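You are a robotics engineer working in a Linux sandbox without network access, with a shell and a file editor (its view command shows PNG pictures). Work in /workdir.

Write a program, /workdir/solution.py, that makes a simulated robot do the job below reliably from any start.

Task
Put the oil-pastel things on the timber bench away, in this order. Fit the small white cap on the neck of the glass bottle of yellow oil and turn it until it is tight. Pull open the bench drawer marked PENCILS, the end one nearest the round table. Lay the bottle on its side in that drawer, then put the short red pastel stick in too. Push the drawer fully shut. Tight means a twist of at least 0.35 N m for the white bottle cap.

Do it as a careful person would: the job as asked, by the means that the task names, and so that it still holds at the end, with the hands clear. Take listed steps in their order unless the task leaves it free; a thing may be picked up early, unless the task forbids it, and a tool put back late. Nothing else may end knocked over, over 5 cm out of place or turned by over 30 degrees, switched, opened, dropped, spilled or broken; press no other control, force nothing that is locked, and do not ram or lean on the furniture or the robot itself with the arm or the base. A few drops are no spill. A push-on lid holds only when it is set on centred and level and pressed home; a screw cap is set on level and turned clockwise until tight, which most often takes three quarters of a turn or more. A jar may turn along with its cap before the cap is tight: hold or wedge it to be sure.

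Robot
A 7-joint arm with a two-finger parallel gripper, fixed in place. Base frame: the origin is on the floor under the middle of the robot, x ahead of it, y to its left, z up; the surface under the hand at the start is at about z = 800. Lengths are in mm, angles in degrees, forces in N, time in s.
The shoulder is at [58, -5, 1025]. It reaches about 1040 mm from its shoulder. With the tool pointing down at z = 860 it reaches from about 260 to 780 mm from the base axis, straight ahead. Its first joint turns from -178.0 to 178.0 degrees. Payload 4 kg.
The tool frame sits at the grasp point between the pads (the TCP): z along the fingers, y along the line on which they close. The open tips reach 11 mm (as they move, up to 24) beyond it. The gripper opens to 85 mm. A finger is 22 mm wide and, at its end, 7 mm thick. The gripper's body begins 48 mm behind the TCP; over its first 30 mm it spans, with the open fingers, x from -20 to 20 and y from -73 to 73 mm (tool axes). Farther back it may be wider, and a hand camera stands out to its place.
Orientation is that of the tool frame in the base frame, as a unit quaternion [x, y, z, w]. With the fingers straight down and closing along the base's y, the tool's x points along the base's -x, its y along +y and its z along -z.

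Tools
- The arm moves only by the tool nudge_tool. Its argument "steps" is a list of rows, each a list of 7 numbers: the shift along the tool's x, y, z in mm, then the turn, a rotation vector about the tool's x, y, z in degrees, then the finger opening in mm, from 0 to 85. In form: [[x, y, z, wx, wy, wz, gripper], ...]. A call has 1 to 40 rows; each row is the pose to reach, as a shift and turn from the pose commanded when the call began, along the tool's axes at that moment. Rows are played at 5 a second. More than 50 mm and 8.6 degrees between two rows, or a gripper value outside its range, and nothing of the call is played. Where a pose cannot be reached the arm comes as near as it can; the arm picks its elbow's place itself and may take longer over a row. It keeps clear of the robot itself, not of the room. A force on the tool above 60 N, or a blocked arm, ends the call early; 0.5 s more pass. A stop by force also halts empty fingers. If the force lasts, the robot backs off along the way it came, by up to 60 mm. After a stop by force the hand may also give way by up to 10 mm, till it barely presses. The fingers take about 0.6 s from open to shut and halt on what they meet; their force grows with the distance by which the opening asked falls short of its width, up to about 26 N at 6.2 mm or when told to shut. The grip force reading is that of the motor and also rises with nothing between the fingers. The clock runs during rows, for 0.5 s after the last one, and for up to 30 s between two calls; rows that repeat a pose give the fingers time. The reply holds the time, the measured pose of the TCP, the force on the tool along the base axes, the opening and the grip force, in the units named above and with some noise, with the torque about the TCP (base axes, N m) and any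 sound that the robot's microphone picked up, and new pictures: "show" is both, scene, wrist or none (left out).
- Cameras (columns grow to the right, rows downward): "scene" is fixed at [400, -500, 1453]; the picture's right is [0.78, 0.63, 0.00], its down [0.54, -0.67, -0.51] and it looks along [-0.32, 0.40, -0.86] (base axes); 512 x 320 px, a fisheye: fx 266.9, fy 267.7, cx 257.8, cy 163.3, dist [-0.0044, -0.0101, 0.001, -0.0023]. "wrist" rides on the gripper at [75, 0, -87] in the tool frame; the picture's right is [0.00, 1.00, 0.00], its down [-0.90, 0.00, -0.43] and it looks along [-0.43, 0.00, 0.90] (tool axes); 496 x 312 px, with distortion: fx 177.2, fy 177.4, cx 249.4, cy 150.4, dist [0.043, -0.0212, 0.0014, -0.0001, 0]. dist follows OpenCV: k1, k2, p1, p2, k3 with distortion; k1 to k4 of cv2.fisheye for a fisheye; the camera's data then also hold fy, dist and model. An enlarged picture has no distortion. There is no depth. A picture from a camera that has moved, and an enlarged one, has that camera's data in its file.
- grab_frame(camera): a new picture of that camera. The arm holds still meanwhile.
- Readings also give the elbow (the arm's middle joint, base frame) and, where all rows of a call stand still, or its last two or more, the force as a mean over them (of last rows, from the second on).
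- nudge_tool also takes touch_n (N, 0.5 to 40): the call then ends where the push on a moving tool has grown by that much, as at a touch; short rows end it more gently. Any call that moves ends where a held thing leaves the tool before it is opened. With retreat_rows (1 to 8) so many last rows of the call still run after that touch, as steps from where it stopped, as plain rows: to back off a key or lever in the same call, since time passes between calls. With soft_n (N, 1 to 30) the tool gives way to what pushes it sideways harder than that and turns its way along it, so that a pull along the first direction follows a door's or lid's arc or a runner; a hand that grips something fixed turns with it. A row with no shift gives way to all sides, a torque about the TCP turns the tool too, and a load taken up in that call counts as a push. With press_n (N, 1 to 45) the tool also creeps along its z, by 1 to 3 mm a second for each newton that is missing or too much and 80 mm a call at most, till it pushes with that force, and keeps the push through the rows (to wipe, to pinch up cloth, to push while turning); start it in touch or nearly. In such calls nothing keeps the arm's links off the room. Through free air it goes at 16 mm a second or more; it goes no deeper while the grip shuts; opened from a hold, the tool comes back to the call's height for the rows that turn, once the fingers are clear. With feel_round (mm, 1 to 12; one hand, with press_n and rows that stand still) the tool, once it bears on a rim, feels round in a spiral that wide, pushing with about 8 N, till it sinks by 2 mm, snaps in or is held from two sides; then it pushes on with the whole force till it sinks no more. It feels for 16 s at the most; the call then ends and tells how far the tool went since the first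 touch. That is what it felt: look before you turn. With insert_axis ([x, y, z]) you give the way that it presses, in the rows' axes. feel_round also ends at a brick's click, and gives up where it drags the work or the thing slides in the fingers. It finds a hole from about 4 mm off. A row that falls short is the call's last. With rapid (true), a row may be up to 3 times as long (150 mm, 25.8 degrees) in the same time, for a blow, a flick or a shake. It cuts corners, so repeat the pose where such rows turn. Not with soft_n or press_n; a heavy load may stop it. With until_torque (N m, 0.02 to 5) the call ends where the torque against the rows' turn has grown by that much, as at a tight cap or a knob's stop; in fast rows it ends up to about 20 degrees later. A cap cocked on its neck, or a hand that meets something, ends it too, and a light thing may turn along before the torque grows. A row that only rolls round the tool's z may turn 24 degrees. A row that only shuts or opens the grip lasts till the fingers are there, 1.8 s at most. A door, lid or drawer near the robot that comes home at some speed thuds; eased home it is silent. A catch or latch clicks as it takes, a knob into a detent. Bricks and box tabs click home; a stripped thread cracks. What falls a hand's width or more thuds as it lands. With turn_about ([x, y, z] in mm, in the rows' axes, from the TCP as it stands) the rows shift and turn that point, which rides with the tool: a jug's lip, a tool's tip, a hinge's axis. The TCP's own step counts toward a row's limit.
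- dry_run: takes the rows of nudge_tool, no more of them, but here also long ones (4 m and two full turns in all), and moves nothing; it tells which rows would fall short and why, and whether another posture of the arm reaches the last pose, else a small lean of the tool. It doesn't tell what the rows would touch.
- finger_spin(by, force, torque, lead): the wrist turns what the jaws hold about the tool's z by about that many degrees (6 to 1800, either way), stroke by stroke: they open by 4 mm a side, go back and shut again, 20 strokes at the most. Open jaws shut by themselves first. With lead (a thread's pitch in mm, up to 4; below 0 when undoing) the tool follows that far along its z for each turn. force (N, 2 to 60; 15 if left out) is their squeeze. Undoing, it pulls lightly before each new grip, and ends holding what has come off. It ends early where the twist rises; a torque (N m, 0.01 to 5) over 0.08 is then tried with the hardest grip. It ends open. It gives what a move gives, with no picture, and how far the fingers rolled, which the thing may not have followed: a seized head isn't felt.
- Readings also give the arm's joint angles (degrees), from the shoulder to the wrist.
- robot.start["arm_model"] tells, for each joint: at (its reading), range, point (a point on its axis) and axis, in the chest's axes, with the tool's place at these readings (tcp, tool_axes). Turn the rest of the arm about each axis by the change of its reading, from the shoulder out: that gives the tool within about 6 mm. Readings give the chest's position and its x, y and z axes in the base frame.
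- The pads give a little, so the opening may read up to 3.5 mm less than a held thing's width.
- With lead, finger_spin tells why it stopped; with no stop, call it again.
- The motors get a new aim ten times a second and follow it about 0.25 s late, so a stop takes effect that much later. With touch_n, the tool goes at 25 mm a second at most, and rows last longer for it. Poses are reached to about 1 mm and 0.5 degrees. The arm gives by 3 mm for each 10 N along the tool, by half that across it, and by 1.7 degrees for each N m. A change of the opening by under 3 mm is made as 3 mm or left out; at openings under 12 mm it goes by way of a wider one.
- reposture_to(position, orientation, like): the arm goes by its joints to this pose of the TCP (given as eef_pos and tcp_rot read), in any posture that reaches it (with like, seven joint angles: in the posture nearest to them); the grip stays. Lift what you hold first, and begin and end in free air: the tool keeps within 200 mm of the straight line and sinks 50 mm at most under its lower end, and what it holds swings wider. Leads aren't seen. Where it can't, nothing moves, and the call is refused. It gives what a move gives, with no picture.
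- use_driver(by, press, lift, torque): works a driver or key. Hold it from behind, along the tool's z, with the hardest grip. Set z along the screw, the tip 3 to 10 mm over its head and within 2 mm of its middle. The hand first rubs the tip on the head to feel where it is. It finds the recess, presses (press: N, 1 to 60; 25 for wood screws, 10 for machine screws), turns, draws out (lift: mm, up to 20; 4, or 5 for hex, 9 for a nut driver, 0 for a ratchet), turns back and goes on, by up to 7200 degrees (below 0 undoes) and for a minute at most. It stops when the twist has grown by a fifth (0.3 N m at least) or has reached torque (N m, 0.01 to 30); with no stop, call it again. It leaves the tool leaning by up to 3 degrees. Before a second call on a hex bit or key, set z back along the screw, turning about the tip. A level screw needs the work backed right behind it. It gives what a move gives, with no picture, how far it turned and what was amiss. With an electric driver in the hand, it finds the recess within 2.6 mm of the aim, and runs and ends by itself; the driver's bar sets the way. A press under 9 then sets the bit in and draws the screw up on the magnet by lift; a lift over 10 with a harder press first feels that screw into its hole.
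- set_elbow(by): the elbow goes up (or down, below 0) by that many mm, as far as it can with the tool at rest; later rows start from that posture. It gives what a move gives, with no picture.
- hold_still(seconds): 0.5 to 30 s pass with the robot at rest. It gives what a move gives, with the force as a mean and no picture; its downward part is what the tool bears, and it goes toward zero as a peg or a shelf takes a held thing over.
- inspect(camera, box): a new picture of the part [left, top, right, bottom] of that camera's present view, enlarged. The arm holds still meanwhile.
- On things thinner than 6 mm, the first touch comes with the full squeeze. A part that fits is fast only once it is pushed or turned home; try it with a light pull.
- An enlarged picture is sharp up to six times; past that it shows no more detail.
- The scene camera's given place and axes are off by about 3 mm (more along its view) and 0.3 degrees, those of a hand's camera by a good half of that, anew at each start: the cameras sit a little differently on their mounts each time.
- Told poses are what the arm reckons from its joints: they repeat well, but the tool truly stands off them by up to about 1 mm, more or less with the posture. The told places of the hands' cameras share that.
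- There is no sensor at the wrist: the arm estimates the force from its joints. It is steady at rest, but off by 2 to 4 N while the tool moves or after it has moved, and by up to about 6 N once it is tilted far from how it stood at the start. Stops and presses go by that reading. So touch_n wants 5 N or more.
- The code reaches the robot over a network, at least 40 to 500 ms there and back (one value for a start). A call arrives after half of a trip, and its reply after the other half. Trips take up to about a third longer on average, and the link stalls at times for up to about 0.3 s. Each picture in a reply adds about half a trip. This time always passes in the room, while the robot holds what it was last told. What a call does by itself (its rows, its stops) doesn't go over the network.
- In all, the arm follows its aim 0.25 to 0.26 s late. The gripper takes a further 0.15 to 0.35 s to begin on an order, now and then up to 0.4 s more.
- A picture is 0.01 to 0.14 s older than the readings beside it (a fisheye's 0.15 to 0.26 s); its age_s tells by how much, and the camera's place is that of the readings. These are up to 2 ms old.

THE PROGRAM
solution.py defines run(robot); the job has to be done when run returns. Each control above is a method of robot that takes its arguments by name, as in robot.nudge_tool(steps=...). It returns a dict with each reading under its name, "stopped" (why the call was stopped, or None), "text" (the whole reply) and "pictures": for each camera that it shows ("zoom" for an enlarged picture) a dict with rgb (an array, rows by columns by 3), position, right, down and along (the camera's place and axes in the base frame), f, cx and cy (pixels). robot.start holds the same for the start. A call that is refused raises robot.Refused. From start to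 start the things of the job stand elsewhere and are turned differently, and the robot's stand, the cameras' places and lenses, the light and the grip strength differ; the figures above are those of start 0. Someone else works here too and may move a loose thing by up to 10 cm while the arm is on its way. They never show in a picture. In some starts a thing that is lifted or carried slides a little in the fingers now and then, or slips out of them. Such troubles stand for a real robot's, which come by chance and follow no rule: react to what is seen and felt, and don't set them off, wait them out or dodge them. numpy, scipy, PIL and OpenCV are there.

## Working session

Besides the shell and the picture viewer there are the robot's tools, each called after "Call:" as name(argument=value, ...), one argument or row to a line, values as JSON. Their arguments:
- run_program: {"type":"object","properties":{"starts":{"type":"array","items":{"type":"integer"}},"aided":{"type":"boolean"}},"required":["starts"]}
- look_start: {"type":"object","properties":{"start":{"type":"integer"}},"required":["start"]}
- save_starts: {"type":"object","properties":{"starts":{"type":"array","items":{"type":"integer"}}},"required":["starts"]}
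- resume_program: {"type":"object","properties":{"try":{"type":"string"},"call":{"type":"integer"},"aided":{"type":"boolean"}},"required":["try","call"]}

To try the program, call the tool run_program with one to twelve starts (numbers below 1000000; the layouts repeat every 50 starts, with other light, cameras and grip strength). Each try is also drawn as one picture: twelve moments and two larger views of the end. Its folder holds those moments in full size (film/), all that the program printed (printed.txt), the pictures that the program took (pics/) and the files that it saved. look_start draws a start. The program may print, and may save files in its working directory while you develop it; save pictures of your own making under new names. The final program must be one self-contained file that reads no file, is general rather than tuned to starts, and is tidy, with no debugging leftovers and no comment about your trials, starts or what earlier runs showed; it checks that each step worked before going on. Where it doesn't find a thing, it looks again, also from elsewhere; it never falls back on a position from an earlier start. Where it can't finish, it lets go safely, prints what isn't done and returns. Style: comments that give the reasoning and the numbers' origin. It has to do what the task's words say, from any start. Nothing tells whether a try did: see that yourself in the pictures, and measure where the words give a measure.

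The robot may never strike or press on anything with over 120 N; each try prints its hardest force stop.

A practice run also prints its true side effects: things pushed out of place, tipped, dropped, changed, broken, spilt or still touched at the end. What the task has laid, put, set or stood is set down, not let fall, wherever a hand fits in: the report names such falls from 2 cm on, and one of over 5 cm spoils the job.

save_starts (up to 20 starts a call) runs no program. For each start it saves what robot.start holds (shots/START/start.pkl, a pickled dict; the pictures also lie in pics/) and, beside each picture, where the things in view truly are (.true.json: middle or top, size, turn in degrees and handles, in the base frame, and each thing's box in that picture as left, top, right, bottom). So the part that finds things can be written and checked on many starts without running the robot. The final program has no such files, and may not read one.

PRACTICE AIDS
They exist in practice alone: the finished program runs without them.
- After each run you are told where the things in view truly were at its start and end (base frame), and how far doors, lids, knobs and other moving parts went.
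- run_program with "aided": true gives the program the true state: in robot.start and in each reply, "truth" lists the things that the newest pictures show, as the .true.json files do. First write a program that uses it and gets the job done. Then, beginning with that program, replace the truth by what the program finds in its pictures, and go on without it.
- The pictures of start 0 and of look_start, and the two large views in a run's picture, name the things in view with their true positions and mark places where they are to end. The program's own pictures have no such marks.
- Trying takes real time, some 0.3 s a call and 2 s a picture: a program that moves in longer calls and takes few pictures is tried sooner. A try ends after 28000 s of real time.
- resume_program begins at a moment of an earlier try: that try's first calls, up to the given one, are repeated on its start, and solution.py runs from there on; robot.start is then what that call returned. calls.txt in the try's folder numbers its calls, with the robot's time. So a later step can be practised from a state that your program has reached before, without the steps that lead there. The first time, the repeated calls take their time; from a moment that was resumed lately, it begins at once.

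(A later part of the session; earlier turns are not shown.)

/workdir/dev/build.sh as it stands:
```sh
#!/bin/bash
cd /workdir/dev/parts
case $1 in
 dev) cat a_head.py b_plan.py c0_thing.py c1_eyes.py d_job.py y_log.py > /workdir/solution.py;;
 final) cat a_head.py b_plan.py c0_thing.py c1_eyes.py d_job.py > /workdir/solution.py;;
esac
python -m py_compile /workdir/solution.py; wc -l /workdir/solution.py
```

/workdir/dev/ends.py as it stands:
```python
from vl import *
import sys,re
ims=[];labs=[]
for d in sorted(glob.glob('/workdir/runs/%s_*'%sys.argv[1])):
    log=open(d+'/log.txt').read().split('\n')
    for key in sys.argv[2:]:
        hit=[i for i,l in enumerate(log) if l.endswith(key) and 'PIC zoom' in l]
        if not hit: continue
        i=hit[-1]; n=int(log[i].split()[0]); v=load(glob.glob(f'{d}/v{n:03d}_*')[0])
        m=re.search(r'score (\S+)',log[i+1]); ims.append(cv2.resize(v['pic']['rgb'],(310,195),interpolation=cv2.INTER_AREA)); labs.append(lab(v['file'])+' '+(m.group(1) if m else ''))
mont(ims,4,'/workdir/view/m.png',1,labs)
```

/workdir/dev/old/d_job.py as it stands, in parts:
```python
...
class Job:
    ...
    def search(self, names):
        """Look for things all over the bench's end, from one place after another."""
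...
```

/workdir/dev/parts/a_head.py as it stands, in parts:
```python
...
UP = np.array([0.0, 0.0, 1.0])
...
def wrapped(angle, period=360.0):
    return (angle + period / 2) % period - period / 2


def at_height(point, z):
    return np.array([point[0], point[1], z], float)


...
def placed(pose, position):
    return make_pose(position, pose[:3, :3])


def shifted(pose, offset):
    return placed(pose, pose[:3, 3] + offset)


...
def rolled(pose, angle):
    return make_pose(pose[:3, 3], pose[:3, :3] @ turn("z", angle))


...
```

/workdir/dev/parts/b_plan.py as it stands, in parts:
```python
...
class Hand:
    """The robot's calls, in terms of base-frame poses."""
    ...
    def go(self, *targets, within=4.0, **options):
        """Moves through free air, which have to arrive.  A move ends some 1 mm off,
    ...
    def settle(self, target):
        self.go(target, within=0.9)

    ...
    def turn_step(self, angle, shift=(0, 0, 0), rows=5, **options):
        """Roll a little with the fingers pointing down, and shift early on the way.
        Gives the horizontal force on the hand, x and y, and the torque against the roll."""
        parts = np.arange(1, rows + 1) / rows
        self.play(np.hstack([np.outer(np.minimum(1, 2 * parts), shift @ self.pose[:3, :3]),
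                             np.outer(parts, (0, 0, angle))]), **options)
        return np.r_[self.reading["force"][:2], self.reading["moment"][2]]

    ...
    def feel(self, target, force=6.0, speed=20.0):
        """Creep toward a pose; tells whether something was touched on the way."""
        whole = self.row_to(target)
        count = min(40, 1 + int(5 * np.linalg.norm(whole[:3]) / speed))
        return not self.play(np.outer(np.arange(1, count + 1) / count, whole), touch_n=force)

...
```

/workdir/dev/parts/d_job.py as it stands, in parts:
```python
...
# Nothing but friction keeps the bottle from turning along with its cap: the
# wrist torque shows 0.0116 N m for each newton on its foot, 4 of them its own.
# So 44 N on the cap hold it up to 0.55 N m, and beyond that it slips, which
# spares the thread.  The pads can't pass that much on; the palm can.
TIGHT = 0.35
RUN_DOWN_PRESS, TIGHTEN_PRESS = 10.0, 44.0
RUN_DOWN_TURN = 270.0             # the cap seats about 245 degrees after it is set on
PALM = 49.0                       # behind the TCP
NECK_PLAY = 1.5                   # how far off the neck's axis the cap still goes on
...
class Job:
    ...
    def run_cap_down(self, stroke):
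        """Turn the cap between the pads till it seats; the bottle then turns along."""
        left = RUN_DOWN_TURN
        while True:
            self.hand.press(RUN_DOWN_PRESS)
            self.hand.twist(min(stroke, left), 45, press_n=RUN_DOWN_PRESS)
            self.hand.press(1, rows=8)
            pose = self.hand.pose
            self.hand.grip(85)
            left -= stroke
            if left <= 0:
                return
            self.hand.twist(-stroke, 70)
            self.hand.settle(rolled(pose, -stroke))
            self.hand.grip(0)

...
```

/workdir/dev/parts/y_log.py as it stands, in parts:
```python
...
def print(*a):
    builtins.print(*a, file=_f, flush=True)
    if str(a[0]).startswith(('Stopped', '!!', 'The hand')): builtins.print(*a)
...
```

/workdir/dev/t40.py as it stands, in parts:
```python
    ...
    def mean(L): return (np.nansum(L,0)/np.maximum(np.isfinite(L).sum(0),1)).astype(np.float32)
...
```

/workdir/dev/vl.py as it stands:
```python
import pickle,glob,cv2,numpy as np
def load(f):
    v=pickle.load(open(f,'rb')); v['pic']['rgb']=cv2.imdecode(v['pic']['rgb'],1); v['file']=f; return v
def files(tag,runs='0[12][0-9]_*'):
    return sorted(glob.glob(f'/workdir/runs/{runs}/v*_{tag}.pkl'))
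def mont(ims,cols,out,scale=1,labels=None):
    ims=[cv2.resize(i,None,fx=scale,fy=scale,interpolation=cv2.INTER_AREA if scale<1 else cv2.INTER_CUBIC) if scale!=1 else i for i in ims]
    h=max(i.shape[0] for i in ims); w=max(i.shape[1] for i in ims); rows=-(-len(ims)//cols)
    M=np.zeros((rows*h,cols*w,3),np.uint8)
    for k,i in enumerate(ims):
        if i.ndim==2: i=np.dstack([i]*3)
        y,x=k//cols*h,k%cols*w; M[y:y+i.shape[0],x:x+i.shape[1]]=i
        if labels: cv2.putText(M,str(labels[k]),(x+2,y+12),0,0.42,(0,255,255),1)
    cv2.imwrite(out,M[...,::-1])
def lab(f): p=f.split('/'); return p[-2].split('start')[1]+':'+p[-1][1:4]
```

```bash
cd /workdir/dev; python ends.py 051 "close_look<find_again<lay_bottle" "close_look<find_again<look_again<put_pastel"; for d in ../runs/051_*; do echo $(basename $d) $(grep 'TORQUE\|torque 0\|BENCH' $d/log.txt | grep -v '^[0-9]' | awk '{printf "%s %s; ", $1=="!!"?$2:$1, $NF}'); done; grep 'turn_step<tighten' ../runs/051_start302/log.txt | cut -c1-170 | head -40
```

```text
051_start276 BENCH 0.61; TORQUE 0.43;
051_start277 BENCH 0.74; TORQUE 0.4; TORQUE 0.49;
051_start278 BENCH 0.76; TORQUE 0.55;
051_start279 BENCH 0.77; TORQUE 0.44;
051_start280 BENCH 0.62; TORQUE 0.48;
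051_start281 BENCH 0.82; TORQUE 0.41; TORQUE 0.42;
051_start300 BENCH 0.72; TORQUE 0.45;
051_start301 BENCH 0.46; TORQUE 0.53;
051_start302 BENCH 0.64; torque 0.27; TORQUE 0.37; TORQUE 0.44;
051_start303 BENCH 0.8; TORQUE 0.47;
051_start304 BENCH 0.57; TORQUE 0.47;
051_start305 BENCH 0.71; TORQUE 0.36; TORQUE 0.42;
78 t146 turn_step<tighten_cap<cap_bottle p [255.5, -592.9, 916.2] F [0.7, 1.4, 1.1] M [-0.07, 0.15, 0.07] w 85.2 0.0 j [-59, 51, 34, 55, -26, 80, -59] 
79 t147 turn_step<tighten_cap<cap_bottle p [255.6, -593.0, 916.3] F [0.5, 0.5, 0.2] M [0.13, 0.16, 0.08] w 85.2 0.1 j [-58, 52, 34, 55, -27, 80, -62] 
80 t149 turn_step<tighten_cap<cap_bottle p [255.5, -592.8, 915.9] F [0.3, 0.1, 1.3] M [0.17, 0.14, 0.05] w 85.2 0.1 j [-58, 52, 35, 56, -27, 80, -66] 
81 t151 turn_step<tighten_cap<cap_bottle p [255.2, -592.4, 916.3] F [-0.3, 0.1, 0.7] M [0.16, -0.04, -0.07] w 85.2 0.0 j [-57, 52, 36, 56, -28, 80, -70] 
87 t158 turn_step<tighten_cap<cap_bottle p [255.4, -593.4, 898.2] F [0.7, 4.2, 15.1] M [0.08, 0.29, 0.13] w 85.2 0.0 j [-57, 52, 36, 58, -28, 77, -69] mean force: [0.84, 
88 t159 turn_step<tighten_cap<cap_bottle p [255.7, -593.6, 898.0] F [0.4, 3.9, 23.9] M [0.1, 0.31, 0.14] w 85.2 0.2 j [-57, 52, 36, 58, -28, 76, -69] mean force: [0.43, 3
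89 t161 turn_step<tighten_cap<cap_bottle p [255.8, -593.6, 897.9] F [0.8, 2.0, 31.3] M [0.28, 0.32, 0.13] w 85.2 0.1 j [-57, 52, 36, 59, -28, 76, -69] mean force: [0.86, 
90 t163 turn_step<tighten_cap<cap_bottle p [256.2, -593.8, 897.9] F [-0.7, 4.5, 39.1] M [0.28, 0.27, 0.14] w 85.2 0.1 j [-57, 52, 35, 59, -29, 75, -69] mean force: [-0.29
91 t164 turn_step<tighten_cap<cap_bottle p [256.2, -593.7, 897.9] F [0.8, 2.2, 43.8] M [0.44, 0.34, 0.13] w 85.2 0.0 j [-57, 52, 35, 59, -29, 75, -69] mean force: [0.8, 2
92 t166 turn_step<tighten_cap<cap_bottle p [256.4, -593.9, 897.8] F [-0.3, 0.4, 44.7] M [0.32, -0.1, 0.02] w 85.2 0.1 j [-57, 52, 36, 59, -29, 76, -72] 
93 t168 turn_step<tighten_cap<cap_bottle p [256.3, -593.9, 897.7] F [1.4, -0.2, 45.1] M [0.49, 0.01, 0.09] w 85.2 0.0 j [-57, 52, 37, 59, -30, 76, -76] 
94 t169 turn_step<tighten_cap<cap_bottle p [256.2, -594.3, 897.7] F [0.9, -0.5, 43.5] M [0.61, 0.0, 0.17] w 85.2 0.1 j [-56, 52, 38, 59, -31, 76, -80] 
95 t171 turn_step<tighten_cap<cap_bottle p [256.1, -595.2, 897.8] F [-0.4, 0.8, 44.0] M [0.47, -0.04, 0.12] w 85.2 0.1 j [-56, 52, 39, 59, -31, 76, -83] 
96 t173 turn_step<tighten_cap<cap_bottle p [256.0, -595.4, 897.7] F [-0.9, -0.6, 43.8] M [0.57, -0.24, 0.16] w 85.2 0.1 j [-56, 52, 39, 59, -32, 76, -87] 
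97 t174 turn_step<tighten_cap<cap_bottle p [256.2, -595.6, 897.6] F [-1.2, -0.5, 45.8] M [0.6, 0.12, 0.23] w 85.2 0.0 j [-55, 53, 40, 60, -33, 76, -90] 
98 t176 turn_step<tighten_cap<cap_bottle p [255.6, -595.5, 897.6] F [1.1, -0.4, 42.8] M [0.45, 0.12, 0.21] w 85.2 0.0 j [-55, 53, 41, 59, -33, 77, -94] 
99 t178 turn_step<tighten_cap<cap_bottle p [255.5, -596.0, 897.5] F [-0.6, 0.1, 43.2] M [0.4, -0.08, 0.4] w 85.2 0.0 j [-55, 53, 42, 59, -34, 77, -97] 
100 t179 turn_step<tighten_cap<cap_bottle p [255.5, -596.2, 897.4] F [-0.2, 2.5, 44.1] M [0.25, 0.02, 0.52] w 85.2 0.0 j [-55, 53, 42, 59, -35, 77, -101] 
101 t183 turn_step<tighten_cap<cap_bottle p [254.7, -592.4, 899.2] F [1.7, -0.2, 0.4] M [0.15, 0.34, 0.07] w 85.2 0.0 j [-55, 54, 43, 57, -34, 80, -103] mean force: [1.24
104 t189 turn_step<tighten_cap<cap_bottle p [255.4, -592.9, 915.0] F [-0.2, 1.1, 1.4] M [-0.02, 0.0, 0.14] w 85.2 0.1 j [-60, 51, 30, 55, -24, 79, -47] 
105 t191 turn_step<tighten_cap<cap_bottle p [255.5, -592.9, 915.2] F [-0.7, 0.7, 0.5] M [0.1, -0.03, 0.13] w 85.2 0.1 j [-59, 51, 31, 55, -24, 79, -51] 
106 t192 turn_step<tighten_cap<cap_bottle p [255.6, -593.1, 915.5] F [-0.7, 1.0, 1.0] M [0.07, 0.0, 0.2] w 85.2 0.1 j [-59, 51, 32, 56, -25, 79, -54] 
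107 t194 turn_step<tighten_cap<cap_bottle p [255.6, -593.2, 915.0] F [0.4, 0.2, 0.5] M [0.16, 0.08, 0.02] w 85.2 0.1 j [-59, 51, 33, 56, -26, 79, -58] 
110 t199 turn_step<tighten_cap<cap_bottle p [255.3, -593.4, 898.1] F [-2.2, 1.3, 15.5] M [0.29, 0.05, 0.19] w 85.2 0.0 j [-58, 52, 32, 58, -26, 76, -57] mean force: [-1.9
111 t200 turn_step<tighten_cap<cap_bottle p [255.3, -593.9, 897.9] F [-1.2, 3.9, 23.7] M [0.28, 0.08, 0.17] w 85.2 0.0 j [-58, 51, 32, 59, -26, 75, -57] mean force: [-1.3
112 t202 turn_step<tighten_cap<cap_bottle p [255.3, -594.0, 897.9] F [-1.8, 3.9, 32.6] M [0.38, 0.09, 0.17] w 85.2 0.0 j [-58, 51, 32, 59, -26, 75, -57] mean force: [-1.6
113 t204 turn_step<tighten_cap<cap_bottle p [255.3, -594.0, 897.8] F [-0.8, 1.1, 38.3] M [0.55, 0.19, 0.18] w 85.2 0.0 j [-58, 51, 32, 59, -26, 74, -57] mean force: [-0.8
114 t205 turn_step<tighten_cap<cap_bottle p [255.3, -594.3, 897.8] F [-1.4, 3.5, 43.9] M [0.52, 0.18, 0.17] w 85.2 0.0 j [-58, 51, 32, 59, -26, 74, -57] mean force: [-1.4
115 t207 turn_step<tighten_cap<cap_bottle p [255.2, -594.4, 897.7] F [0.3, 2.5, 44.7] M [0.42, 0.4, 0.49] w 85.2 0.0 j [-58, 51, 33, 59, -26, 75, -60] 
116 t209 turn_step<tighten_cap<cap_bottle p [254.9, -594.4, 897.5] F [0.6, -0.1, 42.8] M [0.48, 0.32, 0.45] w 85.2 0.0 j [-58, 52, 34, 59, -27, 75, -64] 
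117 t210 turn_step<tighten_cap<cap_bottle p [254.5, -594.5, 897.5] F [-0.8, 0.9, 44.5] M [0.49, 0.28, 0.45] w 85.2 0.0 j [-58, 52, 35, 59, -28, 75, -67] 
118 t212 turn_step<tighten_cap<cap_bottle p [253.4, -594.5, 897.6] F [-0.6, 1.5, 43.9] M [0.42, 0.33, 0.46] w 85.2 0.0 j [-57, 52, 36, 59, -28, 75, -71] 
119 t214 turn_step<tighten_cap<cap_bottle p [252.9, -594.1, 897.6] F [-2.7, 1.1, 44.4] M [0.41, 0.2, 0.59] w 85.2 0.0 j [-57, 52, 36, 59, -29, 76, -74] 
120 t215 turn_step<tighten_cap<cap_bottle p [253.0, -594.2, 897.5] F [-0.9, -0.7, 42.8] M [0.72, -0.17, 0.52] w 85.2 0.0 j [-57, 52, 37, 60, -30, 75, -78] 
121 t217 turn_step<tighten_cap<cap_bottle p [253.2, -594.0, 897.3] F [-1.8, 3.9, 44.0] M [0.34, -0.27, 0.43] w 85.2 0.0 j [-57, 52, 38, 60, -31, 76, -81] 
122 t219 turn_step<tighten_cap<cap_bottle p [252.9, -593.6, 897.3] F [-1.4, 2.2, 46.4] M [0.43, -0.13, 0.4] w 85.2 0.0 j [-56, 52, 38, 60, -32, 75, -85] 
123 t220 turn_step<tighten_cap<cap_bottle p [252.3, -592.6, 897.1] F [-2.7, 2.7, 44.5] M [0.1, -0.29, 0.52] w 85.2 0.2 j [-56, 52, 39, 60, -32, 76, -88] 
124 t224 turn_step<tighten_cap<cap_bottle p [255.5, -592.8, 899.4] F [0.7, 0.7, 0.8] M [-0.05, 0.24, 0.12] w 85.2 0.0 j [-56, 53, 40, 57, -32, 79, -91] mean force: [0.3, 
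127 t230 turn_step<tighten_cap<cap_bottle p [254.7, -591.7, 915.6] F [0.6, -0.3, 0.9] M [0.11, 0.09, 0.12] w 85.2 0.1 j [-61, 50, 27, 56, -21, 78, -35] 
128 t232 turn_step<tighten_cap<cap_bottle p [254.5, -591.9, 915.9] F [1.0, -0.7, 2.0] M [0.23, 0.15, 0.16] w 85.2 0.0 j [-60, 50, 28, 56, -22, 78, -39] 
```

View /workdir/view/m.png

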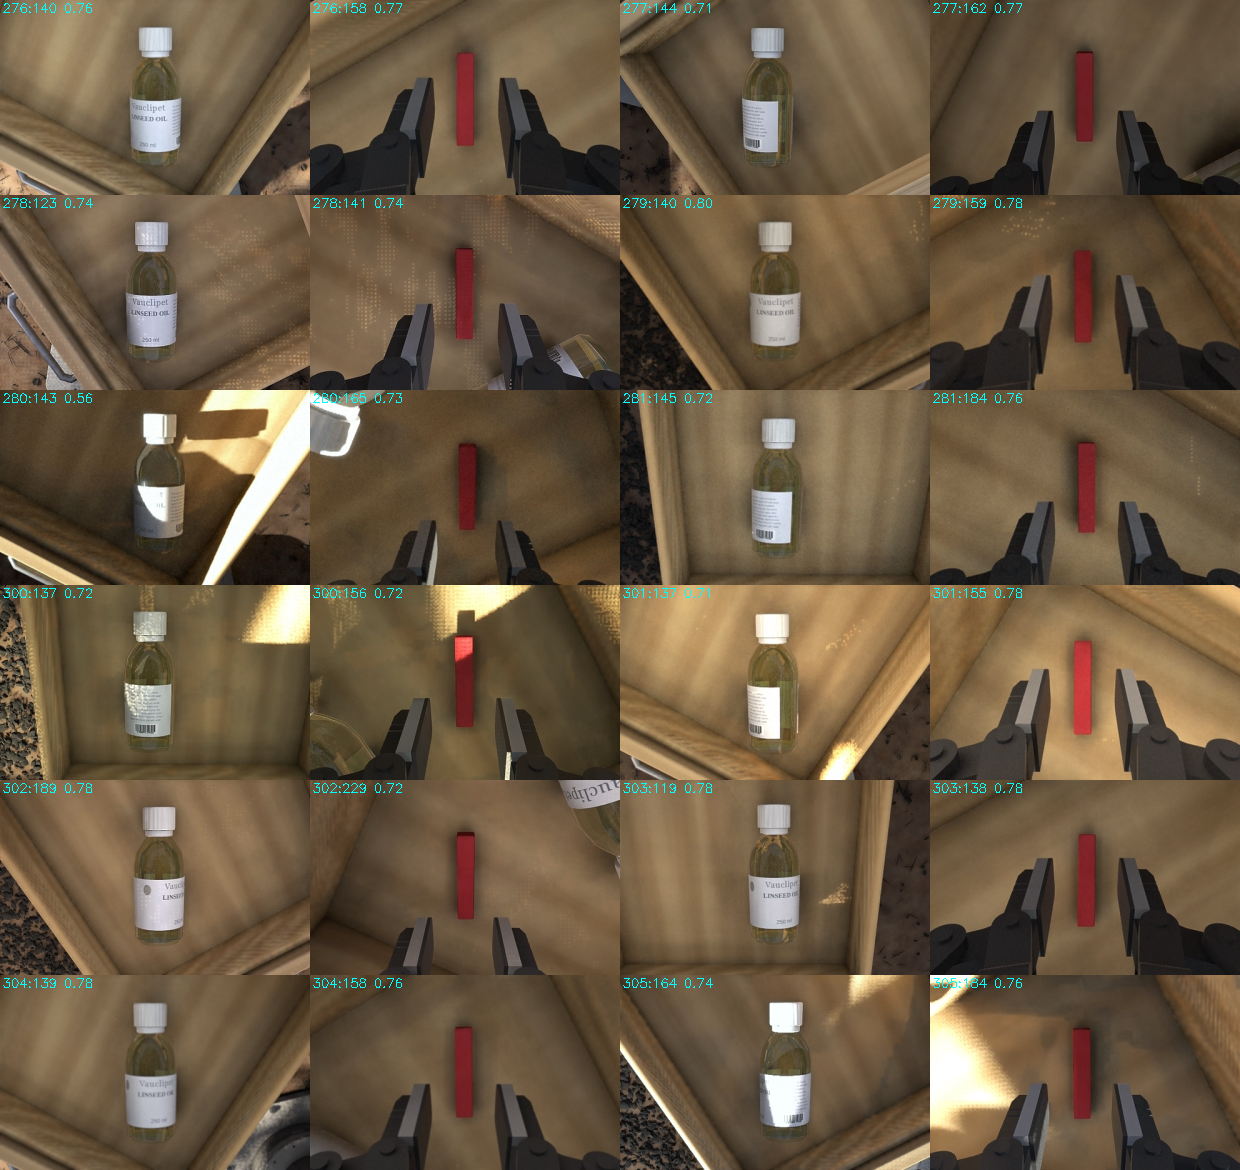

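```bash
cd /workdir; ls dev dev/old | head -150 | tr '\n' ' '; echo; grep -l until_torque -r dev runs/*/calls.txt 2>/dev/null | head -20; ls runs | head -60 | tr '\n' ' '
```

```text
dev: bd.py build.sh e1.py e2.py e3.py e4.py ends.py fake.py fault.py fk.sh kin.py m1.py mont.py movers.py movers2.py movers3.py moves.py old parts pq.sh pr.sh show.py slides.py summ.py t1.py t10.py t11.py t12.py t13.py t14.py t15.py t16.py t17.py t18.py t19.py t2.py t20.py t21.py t22.py t23.py t24.py t25.py t26.py t27.py t28.py t29.py t3.py t30.py t31.py t32.py t33.py t34.py t35.py t36.py t37.py t38.py t39.py t4.py t40.py t41.py t42.py t43.py t44.py t45.py t46.py t47.py t48.py t49.py t5.py t50.py t51.py t52.py t53.py t54.py t55.py t56.py t57.py t6.py t7.py t8.py t9.py truth.py vl.py vv.py xlib.py  dev/old: a_head.py b_plan.py c0_thing.py c1_view.py d_job.py parts_027 parts_031 parts_035 parts_037 parts_040 parts_047 x_shim.py y_log.py z_collect.py 
dev/e2.py
002_start1 004_start0 005_start15 006_start15 007_start15 008_start15 009_start0 010_start0 011_start0 012_start0 013_start0 014_start0 015_start0 015_start101 015_start102 015_start103 015_start104 015_start105 015_start106 015_start107 015_start108 015_start109 015_start110 015_start15 016_start0 017_start0 018_start104 018_start108 019_start108 020_start108 021_start108 022_start108 023_start108 024_start108 024_start111 024_start112 024_start113 025_start114 025_start115 025_start116 025_start117 025_start118 025_start119 025_start120 025_start121 025_start122 025_start123 025_start124 025_start125 026_start126 026_start127 027_start116 027_start126 027_start128 027_start129 027_start130 027_start131 027_start132 027_start133 027_start134 
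```

```bash
cd /workdir; python - <<'E'
import glob,re,numpy as np
rows=[]
for d in sorted(glob.glob('runs/03[5-9]_*')+glob.glob('runs/04*')+glob.glob('runs/05*')):
    try: L=open(d+'/log.txt').read().split('\n')
    except: continue
    M=[];F=[]
    for l in L:
        if ' turn_step<tighten' in l and re.search(r'M \[',l):
            M.append(float(re.search(r'M \[.*?, .*?, (.*?)\]',l)[1])); F.append(float(re.search(r'F \[.*?, .*?, (.*?)\]',l)[1]))
    for k in range(len(M)//19): rows.append((d,k,M[19*k:19*k+19],F[19*k:19*k+19]))
A=np.array([r[2] for r in rows]); F=np.array([r[3] for r in rows]); k=np.array([r[1] for r in rows])
np.set_printoptions(precision=2,suppress=True,linewidth=170)
print(len(A)); print('first go',A[k==0].mean(0)); print('sd',A[k==0].std(0)); print('later',A[k>0].mean(0)); print(F.mean(0))
t=A[:,13:18].mean(1)-A[:,:4].mean(1); print(np.percentile(t,[0,2,5,10,25,50,75,90,100]))
E
```

```text
181
first go [0.03 0.   0.01 0.01 0.04 0.05 0.05 0.05 0.05 0.22 0.29 0.34 0.39 0.43 0.44 0.45 0.46 0.48 0.01]
sd [0.13 0.12 0.12 0.11 0.13 0.13 0.13 0.13 0.12 0.14 0.14 0.14 0.15 0.13 0.12 0.12 0.12 0.12 0.11]
later [ 0.03  0.03  0.02  0.01  0.04  0.04  0.04  0.03  0.03  0.46  0.46  0.48  0.48  0.48  0.48  0.47  0.47  0.46 -0.  ]
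[ 0.18  0.08  0.01  0.07 15.65 23.72 31.75 38.82 43.93 44.03 43.98 44.06 43.91 44.15 44.1  44.08 44.15 44.21  0.91]
[0.17 0.28 0.34 0.36 0.4  0.44 0.49 0.53 0.63]
```

```bash
cd /workdir; cat dev/e2.py | head -70; cat dev/xlib.py | head -40; python - <<'E'
import glob,re,numpy as np
rows=[]
for d in sorted(glob.glob('runs/03[05-9]_*')+glob.glob('runs/04*')+glob.glob('runs/05*')):
    try: L=open(d+'/log.txt').read().split('\n')
    except: continue
    M=[float(re.search(r'M \[.*?, .*?, (.*?)\]',l)[1]) for l in L if ' turn_step<tighten' in l and re.search(r'M \[',l)]
    for k in range(len(M)//19): rows.append((d,k,M[19*k:19*k+19]))
A=np.array([r[2] for r in rows]); k=np.array([r[1] for r in rows]); A=A-A[:,:4].mean(1,keepdims=True)
np.set_printoptions(precision=2,suppress=True,linewidth=170)
un=(k==0)&(A[:,11:13].mean(1)<0.22); print('not yet seated',un.sum(),A[un].mean(0))
# same start, two seated goes
P=np.array([(A[i,14:18].mean(),A[i+1,13:18].mean()) for i in range(len(A)-1) if k[i+1]>0 and A[i,11:14].mean()>0.3]); print(len(P),P.mean(0),np.corrcoef(P.T)[0,1])
E
```

```text
def T(x,name=''):
    o=x.r.grab_frame(camera='wrist')
    print('TRUTH',[t for t in o.get('truth',[]) if 'bottle' in t['name']])
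def run(robot):
    x=X(robot); k=Kin(robot.start)
    R=tool(0,90,-125)
    q,e=k.ik(np.array([630,-50,1050.]),R,[-5,40,0,70,0,80,140])
    x.rep([630,-50,1050],R,q[0])
    x.go([630,-50,900],R,g=60)
    x.go([630,-50,827],R,g=60,step=25)
    x.go([630,-50,827],R,g=60,step=25)
    x.grip(0)
    x.go([630,-50,1000],R)
    x.go([591,-234,1000],R)
    x.go([591,-234,976],R)
    x.go([591,-234,972],R)
    x.go([591,-234,940],R,step=3,touch_n=6)
    x.upd(robot.nudge_tool(steps=[[0,0,0,0,0,0,0]]*10,press_n=6),'press')
    T(x,'')
    for i in range(10):
        o=x.upd(robot.nudge_tool(steps=[[0,0,0,0,0,6*k,0] for k in range(1,6)],press_n=6,until_torque=0.5),'turn')
        T(x,'')
import numpy as np, cv2, pickle, json
from scipy.spatial.transform import Rotation as Rot
def unit(v): v=np.asarray(v,float); return v/np.linalg.norm(v)
def tool(heading, pitch, roll=0):
    """heading deg, pitch deg below horizontal; camera on top/far side when roll=0"""
    h,p=np.radians([heading,pitch])
    f=np.array([np.cos(h),np.sin(h),0]); up=np.array([0,0,1.])
    z=f*np.cos(p)-up*np.sin(p); x=f*np.sin(p)+up*np.cos(p)
    R=np.column_stack([x,np.cross(z,x),z])
    return R@Rot.from_euler('z',roll,degrees=True).as_matrix()
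class X:
    def __init__(s,robot):
        s.r=robot; s.last=robot.start; s.g=85; s.n=0
    def upd(s,o,tag=''):
        if 'eef_pos' in o: s.last=o
        print('--',tag,o['text'].replace('\n',' | '))
        return o
    @property
    def p(s): return np.array(s.last['eef_pos'])
    @property
    def R(s): return Rot.from_quat(s.last['tcp_rot']).as_matrix()
    def go(s,p=None,R=None,g=None,step=40,astep=8,tag='go',**kw):
        p0,R0=s.p,s.R
        p=p0 if p is None else np.array(p,float); R=R0 if R is None else R
        if g is not None: s.g=g
        d=R0.T@(p-p0); w=Rot.from_matrix(R0.T@R).as_rotvec(degrees=True)
        n=int(max(1,np.ceil(np.linalg.norm(d)/step),np.ceil(np.linalg.norm(w)/astep)))
        if n>40:
            s.go(p0+(p-p0)/2,R0@Rot.from_rotvec(w/2,degrees=True).as_matrix(),g,step,astep,tag,**kw)
            return s.go(p,R,g,step,astep,tag,**kw)
        rows=[[*map(float,d*k/n),*map(float,w*k/n),s.g] for k in range(1,n+1)]
        return s.upd(s.r.nudge_tool(steps=rows,**kw),tag)
    def grip(s,g,n=5,**kw):
        s.g=g
        return s.upd(s.r.nudge_tool(steps=[[0,0,0,0,0,0,g]]*n,**kw),'grip')
    def rep(s,p,R,like=None):
        kw={} if like is None else dict(like=list(map(float,like)))
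        return s.upd(s.r.reposture_to(position=list(map(float,p)),orientation=list(map(float,Rot.from_matrix(R).as_quat())),**kw),'rep')
    def shot(s,name,box=None,cam='wrist'):
        o=s.r.grab_frame(camera=cam) if box is None else s.r.inspect(camera=cam,box=[int(b) for b in box])
not yet seated 11 [-0.    0.02  0.03 -0.04 -0.01 -0.02 -0.02 -0.02 -0.02  0.09  0.1   0.1   0.12  0.25  0.25  0.34  0.36  0.39 -0.07]
42 [0.39 0.46] 0.1618752906615186
```

```bash
cd /workdir; sed -n 70,80p runs/051_start302/calls.txt | cut -c1-150; grep '^7[0-8] ' runs/051_start302/log.txt | cut -c1-170
cat > dev/e5.py <<'E'

class H(Hand):
    def __init__(s, robot):
        s.robot=robot; s.reading=robot.start; s.opening=85.0; s.trail=[]
    def play(s,*a,**k):
        r=Hand.play(s,*a,**k)
        if s.reading['stopped'] and 'touch_n' not in k: print('STOP',s.reading['stopped'])
        for l in s.reading['text'].split('\n'):
            if 'sound' in l or 'crack' in l: print(l)
        return r
def rel(h):
    T={t['name']:t for t in h.robot.grab_frame(camera='wrist').get('truth',[])}
    T.update({t['name']:t for t in h.robot.grab_frame(camera='scene').get('truth',[])})
    b,c=T.get('linseed oil bottle'),T.get('white bottle cap')
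    return None if not(b and c) else f"bottle {b['yaw']:.1f} rel {wrapped(c['yaw']-b['yaw']):.1f} z {c['centre'][2]-b['centre'][2]:.2f} tilt {b['tilt']}"
def run(robot):
    np.set_printoptions(precision=2,suppress=True,linewidth=170)
    h=H(robot); home=h.pose; top=placed(home,home[:3,3]-18*UP)
    def steps(angle,n,**k): return np.array([h.turn_step(angle,**k) for _ in range(n)])
    up=steps(4,8); dn=steps(-4,8); print('idle +',up[:,2].mean(),'idle -',dn[:,2].mean(), rel(h))
    def phase(force,seq,roll=0,extra=0):
        h.go(rolled(shifted(top,18*UP),roll),speed=80)
        idle=steps(4 if seq[0]>0 else -4,3).mean(0)
        h.settle(placed(h.pose,top[:3,3]+12*UP)); h.feel(shifted(h.pose,-22*UP),speed=15)
        load,given=idle,np.zeros(3)
        for f in [f for f in (16,24,32,39) if f<force]+[force]:
            way=0.4*at_height(load-idle,0); load=h.turn_step(0,way,press_n=f); given+=way
        opts=dict(press_n=force)
        if extra: h.turn_step(0,-extra*UP); opts={}
        for n in seq:
            m=[];fz=[]
            for _ in range(abs(n)):
                way=0.4*at_height(load-idle,0); load=h.turn_step(4*np.sign(n),way,**opts); given+=way; m.append(load[2]); fz.append(h.reading['force'][2])
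            print('press',force,extra,'Fz',round(np.mean(fz),1),'steps',n,'idle',idle[2].round(2),np.array(m),'mean',np.mean(m[2:]).round(3))
        h.turn_step(0,-given,rows=14,press_n=1); h.go(placed(h.pose,top[:3,3]+30*UP),speed=60)
        print('   ',rel(h))
    phase(15,[-10,10],roll=30); phase(44,[-10,10],roll=30)
    for f in 15,15,25,35,44: phase(f,[10])
    phase(44,[10],extra=2.5); phase(44,[10],extra=3.6)
    for f in 15,25,35,44: phase(f,[-8],roll=30)
E
cat dev/parts/a_head.py dev/parts/b_plan.py dev/e5.py > solution.py
```

```text
70 123.3 s nudge_tool
71 124.2 s nudge_tool
72 127.5 s nudge_tool
73 129.3 s nudge_tool
74 136.9 s nudge_tool
75 139.1 s nudge_tool
76 140.8 s nudge_tool
77 144.1 s nudge_tool
78 145.7 s nudge_tool
79 147.3 s nudge_tool
80 149.0 s nudge_tool
70 t123 go<settle<set_cap_on<cap_bottle p [254.9, -593.8, 974.3] F [-0.1, 0.3, 1.3] M [0.14, 0.08, 0.0] w 34.1 22.8 j [-74, 48, -7, 46, 5, 86, 134] 
71 t124 go<settle<set_cap_on<cap_bottle p [255.7, -592.8, 974.6] F [1.3, 0.5, 0.8] M [0.1, 0.24, 0.0] w 34.1 22.9 j [-74, 48, -7, 47, 5, 85, 133] 
72 t128 feel<set_cap_on<cap_bottle p [256.0, -592.1, 952.6] F [0.7, 1.1, 0.5] M [0.05, -0.05, 0.14] w 34.1 23.0 j [-74, 48, -7, 50, 5, 82, 133] stopped in row 13: the for
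73 t129 press<run_cap_down<cap_bottle p [255.9, -591.9, 952.5] F [-0.1, 3.3, 9.7] M [0.2, 0.04, 0.15] w 34.1 22.6 j [-74, 48, -7, 50, 5, 82, 133] mean force: [-0.02, 3.02
74 t137 twist<run_cap_down<cap_bottle p [254.5, -596.5, 950.5] F [-0.6, -2.8, 10.6] M [-0.37, 0.19, 0.16] w 34.1 22.3 j [-54, 52, 47, 52, -35, 86, -116] 
75 t139 press<run_cap_down<cap_bottle p [255.6, -592.7, 950.3] F [-1.2, -0.9, 0.4] M [0.03, 0.03, 0.16] w 34.1 22.9 j [-55, 52, 47, 52, -35, 87, -116] mean force: [-0.87,
76 t141 grip<run_cap_down<cap_bottle p [255.4, -592.4, 949.9] F [-0.1, 0.7, 0.5] M [-0.01, 0.08, 0.17] w 85.2 0.0 j [-55, 52, 46, 52, -35, 87, -116] mean force: [-0.36, 0
77 t144 go<tighten_cap<cap_bottle p [255.4, -593.2, 915.9] F [0.5, 0.5, 0.3] M [-0.03, 0.19, 0.12] w 85.2 0.1 j [-59, 51, 33, 55, -26, 80, -56] 
78 t146 turn_step<tighten_cap<cap_bottle p [255.5, -592.9, 916.2] F [0.7, 1.4, 1.1] M [-0.07, 0.15, 0.07] w 85.2 0.0 j [-59, 51, 34, 55, -26, 80, -59] 
```

Call:
resume_program(
  try="051_start302",
  call=77,
  aided=true,
)

```text
start 302: the program ran to its end; ended at 690 s after 340 calls; force stops 0; side effects: none; picture: runs/052_start302/film.png
truly, at the start (base frame, mm): linseed oil bottle middle [526.0, -724.0, 871.0], turned 31.0 degrees; pencils drawer middle [317.0, -647.0, 670.0], slid to 0.0 (shut 0.0, open 340.0); dark red pastel middle [213.0, -792.0, 806.0], turned -115.0 degrees
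truly, at the end (base frame, mm): linseed oil bottle middle [248.0, -601.0, 871.0], turned -161.0 degrees; pencils drawer middle [317.0, -647.0, 670.0], slid to 0.0 (shut 0.0, open 340.0); white bottle cap middle [248.0, -601.0, 936.0], turned -175.0 degrees; raw linen canvas middle [0.0, -825.0, 809.0], turned -178.0 degrees; rags drawer middle [-28.0, -647.0, 670.0], slid to 0.0 (shut 0.0, open 340.0)
truly, parts that move: pencils drawer slides from 0 (shut) to 340 (open) mm: 0 at the start, 0 to 0 on the way, 0 at the end; rags drawer slides from 0 (shut) to 340 (open) mm: 0 at the start, 0 to 0 on the way, 0 at the end
idle + 0.08 idle - 0.065 bottle -58.0 rel 26.0 z 65.00 tilt 0
press 15 0 Fz 14.9 steps -10 idle 0.1 [ 0.08  0.    0.13  0.06  0.03  0.06 -0.03  0.   -0.07 -0.12] mean 0.008
press 15 0 Fz 14.6 steps 10 idle 0.1 [ 0.1   0.17  0.11  0.05  0.14  0.08 -0.08  0.01  0.24  0.2 ] mean 0.094
    bottle -58.0 rel 26.0 z 65.00 tilt 0
press 44 0 Fz 44.2 steps -10 idle 0.12 [-0.04 -0.06  0.05 -0.03 -0.04 -0.02  0.01  0.05  0.08 -0.11] mean -0.001
press 44 0 Fz 43.8 steps 10 idle 0.12 [0.11 0.11 0.11 0.03 0.08 0.21 0.1  0.15 0.21 0.07] mean 0.12
    bottle -58.0 rel 25.0 z 65.00 tilt 0
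press 15 0 Fz 14.8 steps 10 idle 0.04 [ 0.28  0.03  0.11 -0.03  0.14  0.13  0.1   0.33  0.04  0.21] mean 0.129
    bottle -73.0 rel 2.0 z 65.00 tilt 0
press 15 0 Fz 15.0 steps 10 idle 0.14 [0.21 0.31 0.25 0.21 0.18 0.34 0.39 0.31 0.13 0.28] mean 0.261
    bottle -111.0 rel 1.0 z 65.00 tilt 0
press 25 0 Fz 25.1 steps 10 idle 0.11 [0.37 0.32 0.34 0.33 0.29 0.29 0.42 0.43 0.45 0.36] mean 0.364
    bottle -145.0 rel -3.0 z 65.00 tilt 0
press 35 0 Fz 34.9 steps 10 idle 0.11 [0.56 0.64 0.58 0.54 0.4  0.41 0.5  0.37 0.42 0.45] mean 0.459
    bottle -177.0 rel -8.0 z 65.00 tilt 0
press 44 0 Fz 43.9 steps 10 idle 0.13 [0.56 0.55 0.52 0.68 0.68 0.53 0.57 0.57 0.62 0.59] mean 0.595
    bottle 152.0 rel -12.0 z 65.00 tilt 0
press 44 2.5 Fz 47.9 steps 10 idle 0.1 [0.61 0.65 0.6  0.68 0.73 0.55 0.57 0.58 0.57 0.57] mean 0.606
    bottle 117.0 rel -13.0 z 65.00 tilt 0
press 44 3.6 Fz 47.5 steps 10 idle 0.16 [0.66 0.52 0.49 0.65 0.6  0.71 0.63 0.79 0.56 0.55] mean 0.622
    bottle 81.0 rel -14.0 z 65.00 tilt 0
press 15 0 Fz 15.0 steps -8 idle 0.15 [-0.11 -0.08 -0.1  -0.16 -0.1  -0.09 -0.06  0.08] mean -0.072
    bottle 111.0 rel -13.0 z 65.00 tilt 0
press 25 0 Fz 25.2 steps -8 idle 0.15 [-0.19 -0.21 -0.1  -0.27 -0.19 -0.13 -0.19 -0.15] mean -0.172
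    bottle 141.0 rel -14.0 z 65.00 tilt 0
press 35 0 Fz 35.2 steps -8 idle 0.15 [-0.33 -0.26 -0.26 -0.3  -0.27 -0.38 -0.28 -0.3 ] mean -0.298
    bottle 170.0 rel -14.0 z 65.00 tilt 0
press 44 0 Fz 44.1 steps -8 idle 0.06 [-0.34 -0.26 -0.19 -0.47 -0.31 -0.37 -0.33 -0.32] mean -0.332
    bottle -161.0 rel -14.0 z 65.00 tilt 0
```

```bash
cd /workdir/dev; ./build.sh final; cd ..; awk 'length>120{print FILENAME": "FNR": "length}' solution.py; python -m pyflakes solution.py 2>&1 | head; python - <<'E'
import ast,re,collections
src=open('/workdir/solution.py').read(); tree=ast.parse(src)
defs=set()
for n in ast.walk(tree):
    if isinstance(n,(ast.FunctionDef,ast.ClassDef)): defs.add(n.name)
    if isinstance(n,ast.Name) and isinstance(n.ctx,ast.Store): defs.add(n.id)
    if isinstance(n,ast.Attribute) and isinstance(n.ctx,ast.Store): defs.add(n.attr)
    if isinstance(n,ast.arg): defs.add(n.arg)
loads=collections.Counter()
for n in ast.walk(tree):
    if isinstance(n,ast.Name) and isinstance(n.ctx,ast.Load): loads[n.id]+=1
    if isinstance(n,ast.Attribute) and isinstance(n.ctx,ast.Load): loads[n.attr]+=1
print('unused',[d for d in defs if not loads[d]])
for f in ast.walk(tree):
    if isinstance(f,ast.FunctionDef):
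        st={n.id for n in ast.walk(f) if isinstance(n,ast.Name) and isinstance(n.ctx,ast.Store)}|{a.arg for a in f.args.args}
        ld={n.id for n in ast.walk(f) if isinstance(n,ast.Name) and isinstance(n.ctx,ast.Load)}
        if st-ld-{'_','self'}: print(f.name,st-ld-{'_','self'})
E
grep -n -i 'print(\|open(\|pickle\|truth\|start [0-9]\|trial\|earlier run\|debug\|TODO' solution.py; grep -n '#' solution.py | wc -l
```

```text
1699 /workdir/solution.py
python3.13: No module named pyflakes
unused ['_', 'run', '__init__']
491:    def footprint(self):
1695:        print(f"Stopped: {trouble}. Not done: {', '.join(name for name, _ in steps)}.")
1699:            print("The hand couldn't be taken clear.")
116
```

```bash
cd /workdir/dev/parts; python - <<'E'
s=open('d_job.py').read()
old='''# wrist torque shows 0.0116 N m for each newton on its foot, 4 of them its own.
# So 44 N on the cap hold it up to 0.55 N m, and beyond that it slips, which
# spares the thread.  The pads can't pass that much on; the palm can.
'''
new='''# wrist torque shows about 0.011 N m for each newton on its foot, 4 of them its own.
# So 44 N on the cap hold it up to about 0.5 N m, and beyond that it slips, which
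# spares the thread.  The pads can't pass that much on; the palm can.
'''
assert old in s; s=s.replace(old,new)
old='''RUN_DOWN_TURN = 270.0             # the cap seats about 245 degrees after it is set on
'''
new='''RUN_DOWN_TURN = 270.0             # the cap seats after about three quarters of a turn; the palm does the rest
'''
assert old in s; s=s.replace(old,new)
old='''        """Turn the cap between the pads till it seats; the bottle then turns along."""'''
new='''        """Turn the cap down between the pads; once it seats, the bottle turns along."""'''
assert old in s; s=s.replace(old,new)
open('d_job.py','w').write(s)
E
cd ..; cp -r parts old/parts_053; ./build.sh final; cd ..; awk 'length>120' solution.py; md5sum solution.py; tail -22 solution.py
```

```text
1699 /workdir/solution.py
27b93a5abea445f04d34492de9f7a86b  solution.py
        seen = self.look_again("pastel", choice[0].note) < 60
        self.hand.go(over, high)
        self.setbacks += not seen
        return seen


def run(robot):
    job = Job(robot)
    steps = [("capping the bottle", job.cap_bottle), ("opening the drawer", job.open_drawer),
             ("laying the bottle in the drawer", job.lay_bottle), ("putting the pastel in", job.put_pastel),
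             ("shutting the drawer", job.shut_drawer)]
    try:
        job.find_bench()
        while steps:
            job.repeat(steps[0][1])
            steps.pop(0)
    except (Stuck, robot.Refused) as trouble:
        print(f"Stopped: {trouble}. Not done: {', '.join(name for name, _ in steps)}.")
        try:
            job.let_go()
        except (Stuck, Slipped, robot.Refused):
            print("The hand couldn't be taken clear.")
```

Call:
run_program(
  starts=[40,41,42,43,44,45,46,47,48,49],
)

```text
start 40: the program ran to its end; ended at 405 s after 207 calls; force stops 0; side effects: none; picture: runs/053_start40/film.png
truly, at the start (base frame, mm): linseed oil bottle middle [690.0, 565.0, 871.0], turned 106.0 degrees; pencils drawer middle [732.0, 397.0, 670.0], slid to 0.0 (shut 0.0, open 340.0); dark red pastel middle [675.0, 491.0, 806.0], turned -85.0 degrees; white bottle cap middle [550.0, 330.0, 811.0], turned 0.0 degrees
truly, at the end (base frame, mm): pencils drawer middle [732.0, 397.0, 670.0], slid to -0.0 (shut 0.0, open 340.0)
truly, parts that move: pencils drawer slides from 0 (shut) to 340 (open) mm: 0 at the start, 0 to 297 on the way, -0 at the end; rags drawer slides from 0 (shut) to 340 (open) mm: 0 at the start, 0 to 0 on the way, 0 at the end

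start 41: the program ran to its end; ended at 295 s after 154 calls; force stops 0; side effects: none; picture: runs/053_start41/film.png
truly, at the start (base frame, mm): linseed oil bottle middle [533.0, -207.0, 871.0], turned 49.0 degrees; pencils drawer middle [799.0, -237.0, 670.0], slid to 0.0 (shut 0.0, open 340.0); dark red pastel middle [896.0, -80.0, 806.0], turned 65.0 degrees; white bottle cap middle [622.0, -155.0, 811.0], turned -45.0 degrees
truly, at the end (base frame, mm): pencils drawer middle [799.0, -237.0, 670.0], slid to -0.0 (shut 0.0, open 340.0)
truly, parts that move: pencils drawer slides from 0 (shut) to 340 (open) mm: 0 at the start, 0 to 296.4 on the way, -0 at the end; rags drawer slides from 0 (shut) to 340 (open) mm: 0 at the start, 0 to 0 on the way, 0 at the end

start 42: the program ran to its end; ended at 343 s after 170 calls; force stops 0; side effects: none; picture: runs/053_start42/film.png
truly, at the start (base frame, mm): linseed oil bottle middle [584.0, 679.0, 871.0], turned -132.0 degrees; pencils drawer middle [783.0, 447.0, 670.0], slid to 0.0 (shut 0.0, open 340.0); dark red pastel middle [655.0, 349.0, 806.0], turned -41.0 degrees
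truly, at the end (base frame, mm): pencils drawer middle [783.0, 447.0, 670.0], slid to -0.0 (shut 0.0, open 340.0)
truly, parts that move: pencils drawer slides from 0 (shut) to 340 (open) mm: 0 at the start, 0 to 296.3 on the way, -0 at the end; rags drawer slides from 0 (shut) to 340 (open) mm: 0 at the start, 0 to 0 on the way, 0 at the end

start 43: the program ran to its end; ended at 426 s after 190 calls; force stops 0; side effects: none; picture: runs/053_start43/film.png
truly, at the start (base frame, mm): linseed oil bottle middle [672.0, -411.0, 871.0], turned 114.0 degrees; pencils drawer middle [682.0, -304.0, 670.0], slid to 0.0 (shut 0.0, open 340.0); dark red pastel middle [815.0, -172.0, 806.0], turned 62.0 degrees
truly, at the end (base frame, mm): pencils drawer middle [682.0, -304.0, 670.0], slid to 0.1 (shut 0.0, open 340.0)
truly, parts that move: pencils drawer slides from 0 (shut) to 340 (open) mm: 0 at the start, 0 to 298.6 on the way, 0.1 at the end; rags drawer slides from 0 (shut) to 340 (open) mm: 0 at the start, 0 to 0 on the way, 0 at the end

start 44: the program ran to its end; ended at 326 s after 155 calls; force stops 0; side effects: none; picture: runs/053_start44/film.png
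truly, at the start (base frame, mm): linseed oil bottle middle [716.0, 14.0, 871.0], turned 33.0 degrees; pencils drawer middle [753.0, 121.0, 670.0], slid to 0.0 (shut 0.0, open 340.0); dark red pastel middle [602.0, 216.0, 806.0], turned -123.0 degrees
truly, at the end (base frame, mm): pencils drawer middle [753.0, 121.0, 670.0], slid to -0.0 (shut 0.0, open 340.0)
truly, parts that move: pencils drawer slides from 0 (shut) to 340 (open) mm: 0 at the start, 0 to 293 on the way, -0 at the end; rags drawer slides from 0 (shut) to 340 (open) mm: 0 at the start, 0 to 0 on the way, 0 at the end

start 45: the program ran to its end; ended at 82 s after 52 calls; force stops 0; side effects: none; picture: runs/053_start45/film.png
truly, at the start (base frame, mm): linseed oil bottle middle [313.0, 778.0, 871.0], turned -107.0 degrees; pencils drawer middle [232.0, 797.0, 670.0], slid to 0.0 (shut 0.0, open 340.0); dark red pastel middle [238.0, 609.0, 806.0], turned -80.0 degrees
truly, at the end (base frame, mm): linseed oil bottle middle [313.0, 778.0, 871.0], turned -107.0 degrees; pencils drawer middle [232.0, 797.0, 670.0], slid to 0.0 (shut 0.0, open 340.0); dark red pastel middle [200.0, 653.0, 806.0], turned -75.0 degrees; white bottle cap middle [34.0, 683.0, 811.0], turned 1.0 degrees
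truly, parts that move: pencils drawer slides from 0 (shut) to 340 (open) mm: 0 at the start, 0 to 0 on the way, 0 at the end; rags drawer slides from 0 (shut) to 340 (open) mm: 0 at the start, 0 to 0 on the way, 0 at the end
Stopped: the bottle is out of reach. Not done: capping the bottle, opening the drawer, laying the bottle in the drawer, putting the pastel in, shutting the drawer.

start 46: the program ran to its end; ended at 343 s after 174 calls; force stops 0; side effects: none; picture: runs/053_start46/film.png
truly, at the start (base frame, mm): linseed oil bottle middle [630.0, 621.0, 871.0], turned 142.0 degrees; pencils drawer middle [732.0, 397.0, 670.0], slid to 0.0 (shut 0.0, open 340.0); dark red pastel middle [763.0, 509.0, 806.0], turned -93.0 degrees
truly, at the end (base frame, mm): pencils drawer middle [732.0, 397.0, 670.0], slid to -0.0 (shut 0.0, open 340.0)
truly, parts that move: pencils drawer slides from 0 (shut) to 340 (open) mm: 0 at the start, 0 to 297.6 on the way, -0 at the end; rags drawer slides from 0 (shut) to 340 (open) mm: 0 at the start, 0 to 0 on the way, 0 at the end

start 47: the program ran to its end; ended at 311 s after 175 calls; force stops 0; side effects: none; picture: runs/053_start47/film.png
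truly, at the start (base frame, mm): linseed oil bottle middle [738.0, 491.0, 871.0], turned -64.0 degrees; pencils drawer middle [597.0, 367.0, 670.0], slid to 0.0 (shut 0.0, open 340.0); dark red pastel middle [462.0, 218.0, 806.0], turned 56.0 degrees
truly, at the end (base frame, mm): pencils drawer middle [597.0, 367.0, 670.0], slid to 0.0 (shut 0.0, open 340.0)
truly, parts that move: pencils drawer slides from 0 (shut) to 340 (open) mm: 0 at the start, 0 to 218.1 on the way, 0 at the end; rags drawer slides from 0 (shut) to 340 (open) mm: 0 at the start, 0 to 0 on the way, 0 at the end

start 48: the program ran to its end; ended at 145 s after 105 calls; force stops 0; side effects: none; picture: runs/053_start48/film.png
truly, at the start (base frame, mm): linseed oil bottle middle [556.0, 420.0, 871.0], turned -20.0 degrees; pencils drawer middle [697.0, 367.0, 670.0], slid to 0.0 (shut 0.0, open 340.0); dark red pastel middle [813.0, 314.0, 806.0], turned -66.0 degrees
truly, at the end (base frame, mm): linseed oil bottle middle [556.0, 420.0, 871.0], turned -20.0 degrees; pencils drawer middle [697.0, 367.0, 670.0], slid to 0.0 (shut 0.0, open 340.0); dark red pastel middle [813.0, 314.0, 806.0], turned -66.0 degrees
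truly, parts that move: pencils drawer slides from 0 (shut) to 340 (open) mm: 0 at the start, 0 to 0 on the way, 0 at the end
Stopped: not found: bottle. Not done: capping the bottle, opening the drawer, laying the bottle in the drawer, putting the pastel in, shutting the drawer.

start 49: the program ran to its end; ended at 443 s after 203 calls; force stops 0; side effects: none; picture: runs/053_start49/film.png
truly, at the start (base frame, mm): linseed oil bottle middle [666.0, 173.0, 871.0], turned 172.0 degrees; pencils drawer middle [697.0, 267.0, 670.0], slid to 0.0 (shut 0.0, open 340.0); dark red pastel middle [784.0, 282.0, 806.0], turned -92.0 degrees
truly, at the end (base frame, mm): pencils drawer middle [697.0, 267.0, 670.0], slid to -0.0 (shut 0.0, open 340.0)
truly, parts that move: pencils drawer slides from 0 (shut) to 340 (open) mm: 0 at the start, 0 to 297 on the way, -0 at the end; rags drawer slides from 0 (shut) to 340 (open) mm: 0 at the start, 0 to 0 on the way, 0 at the end
```

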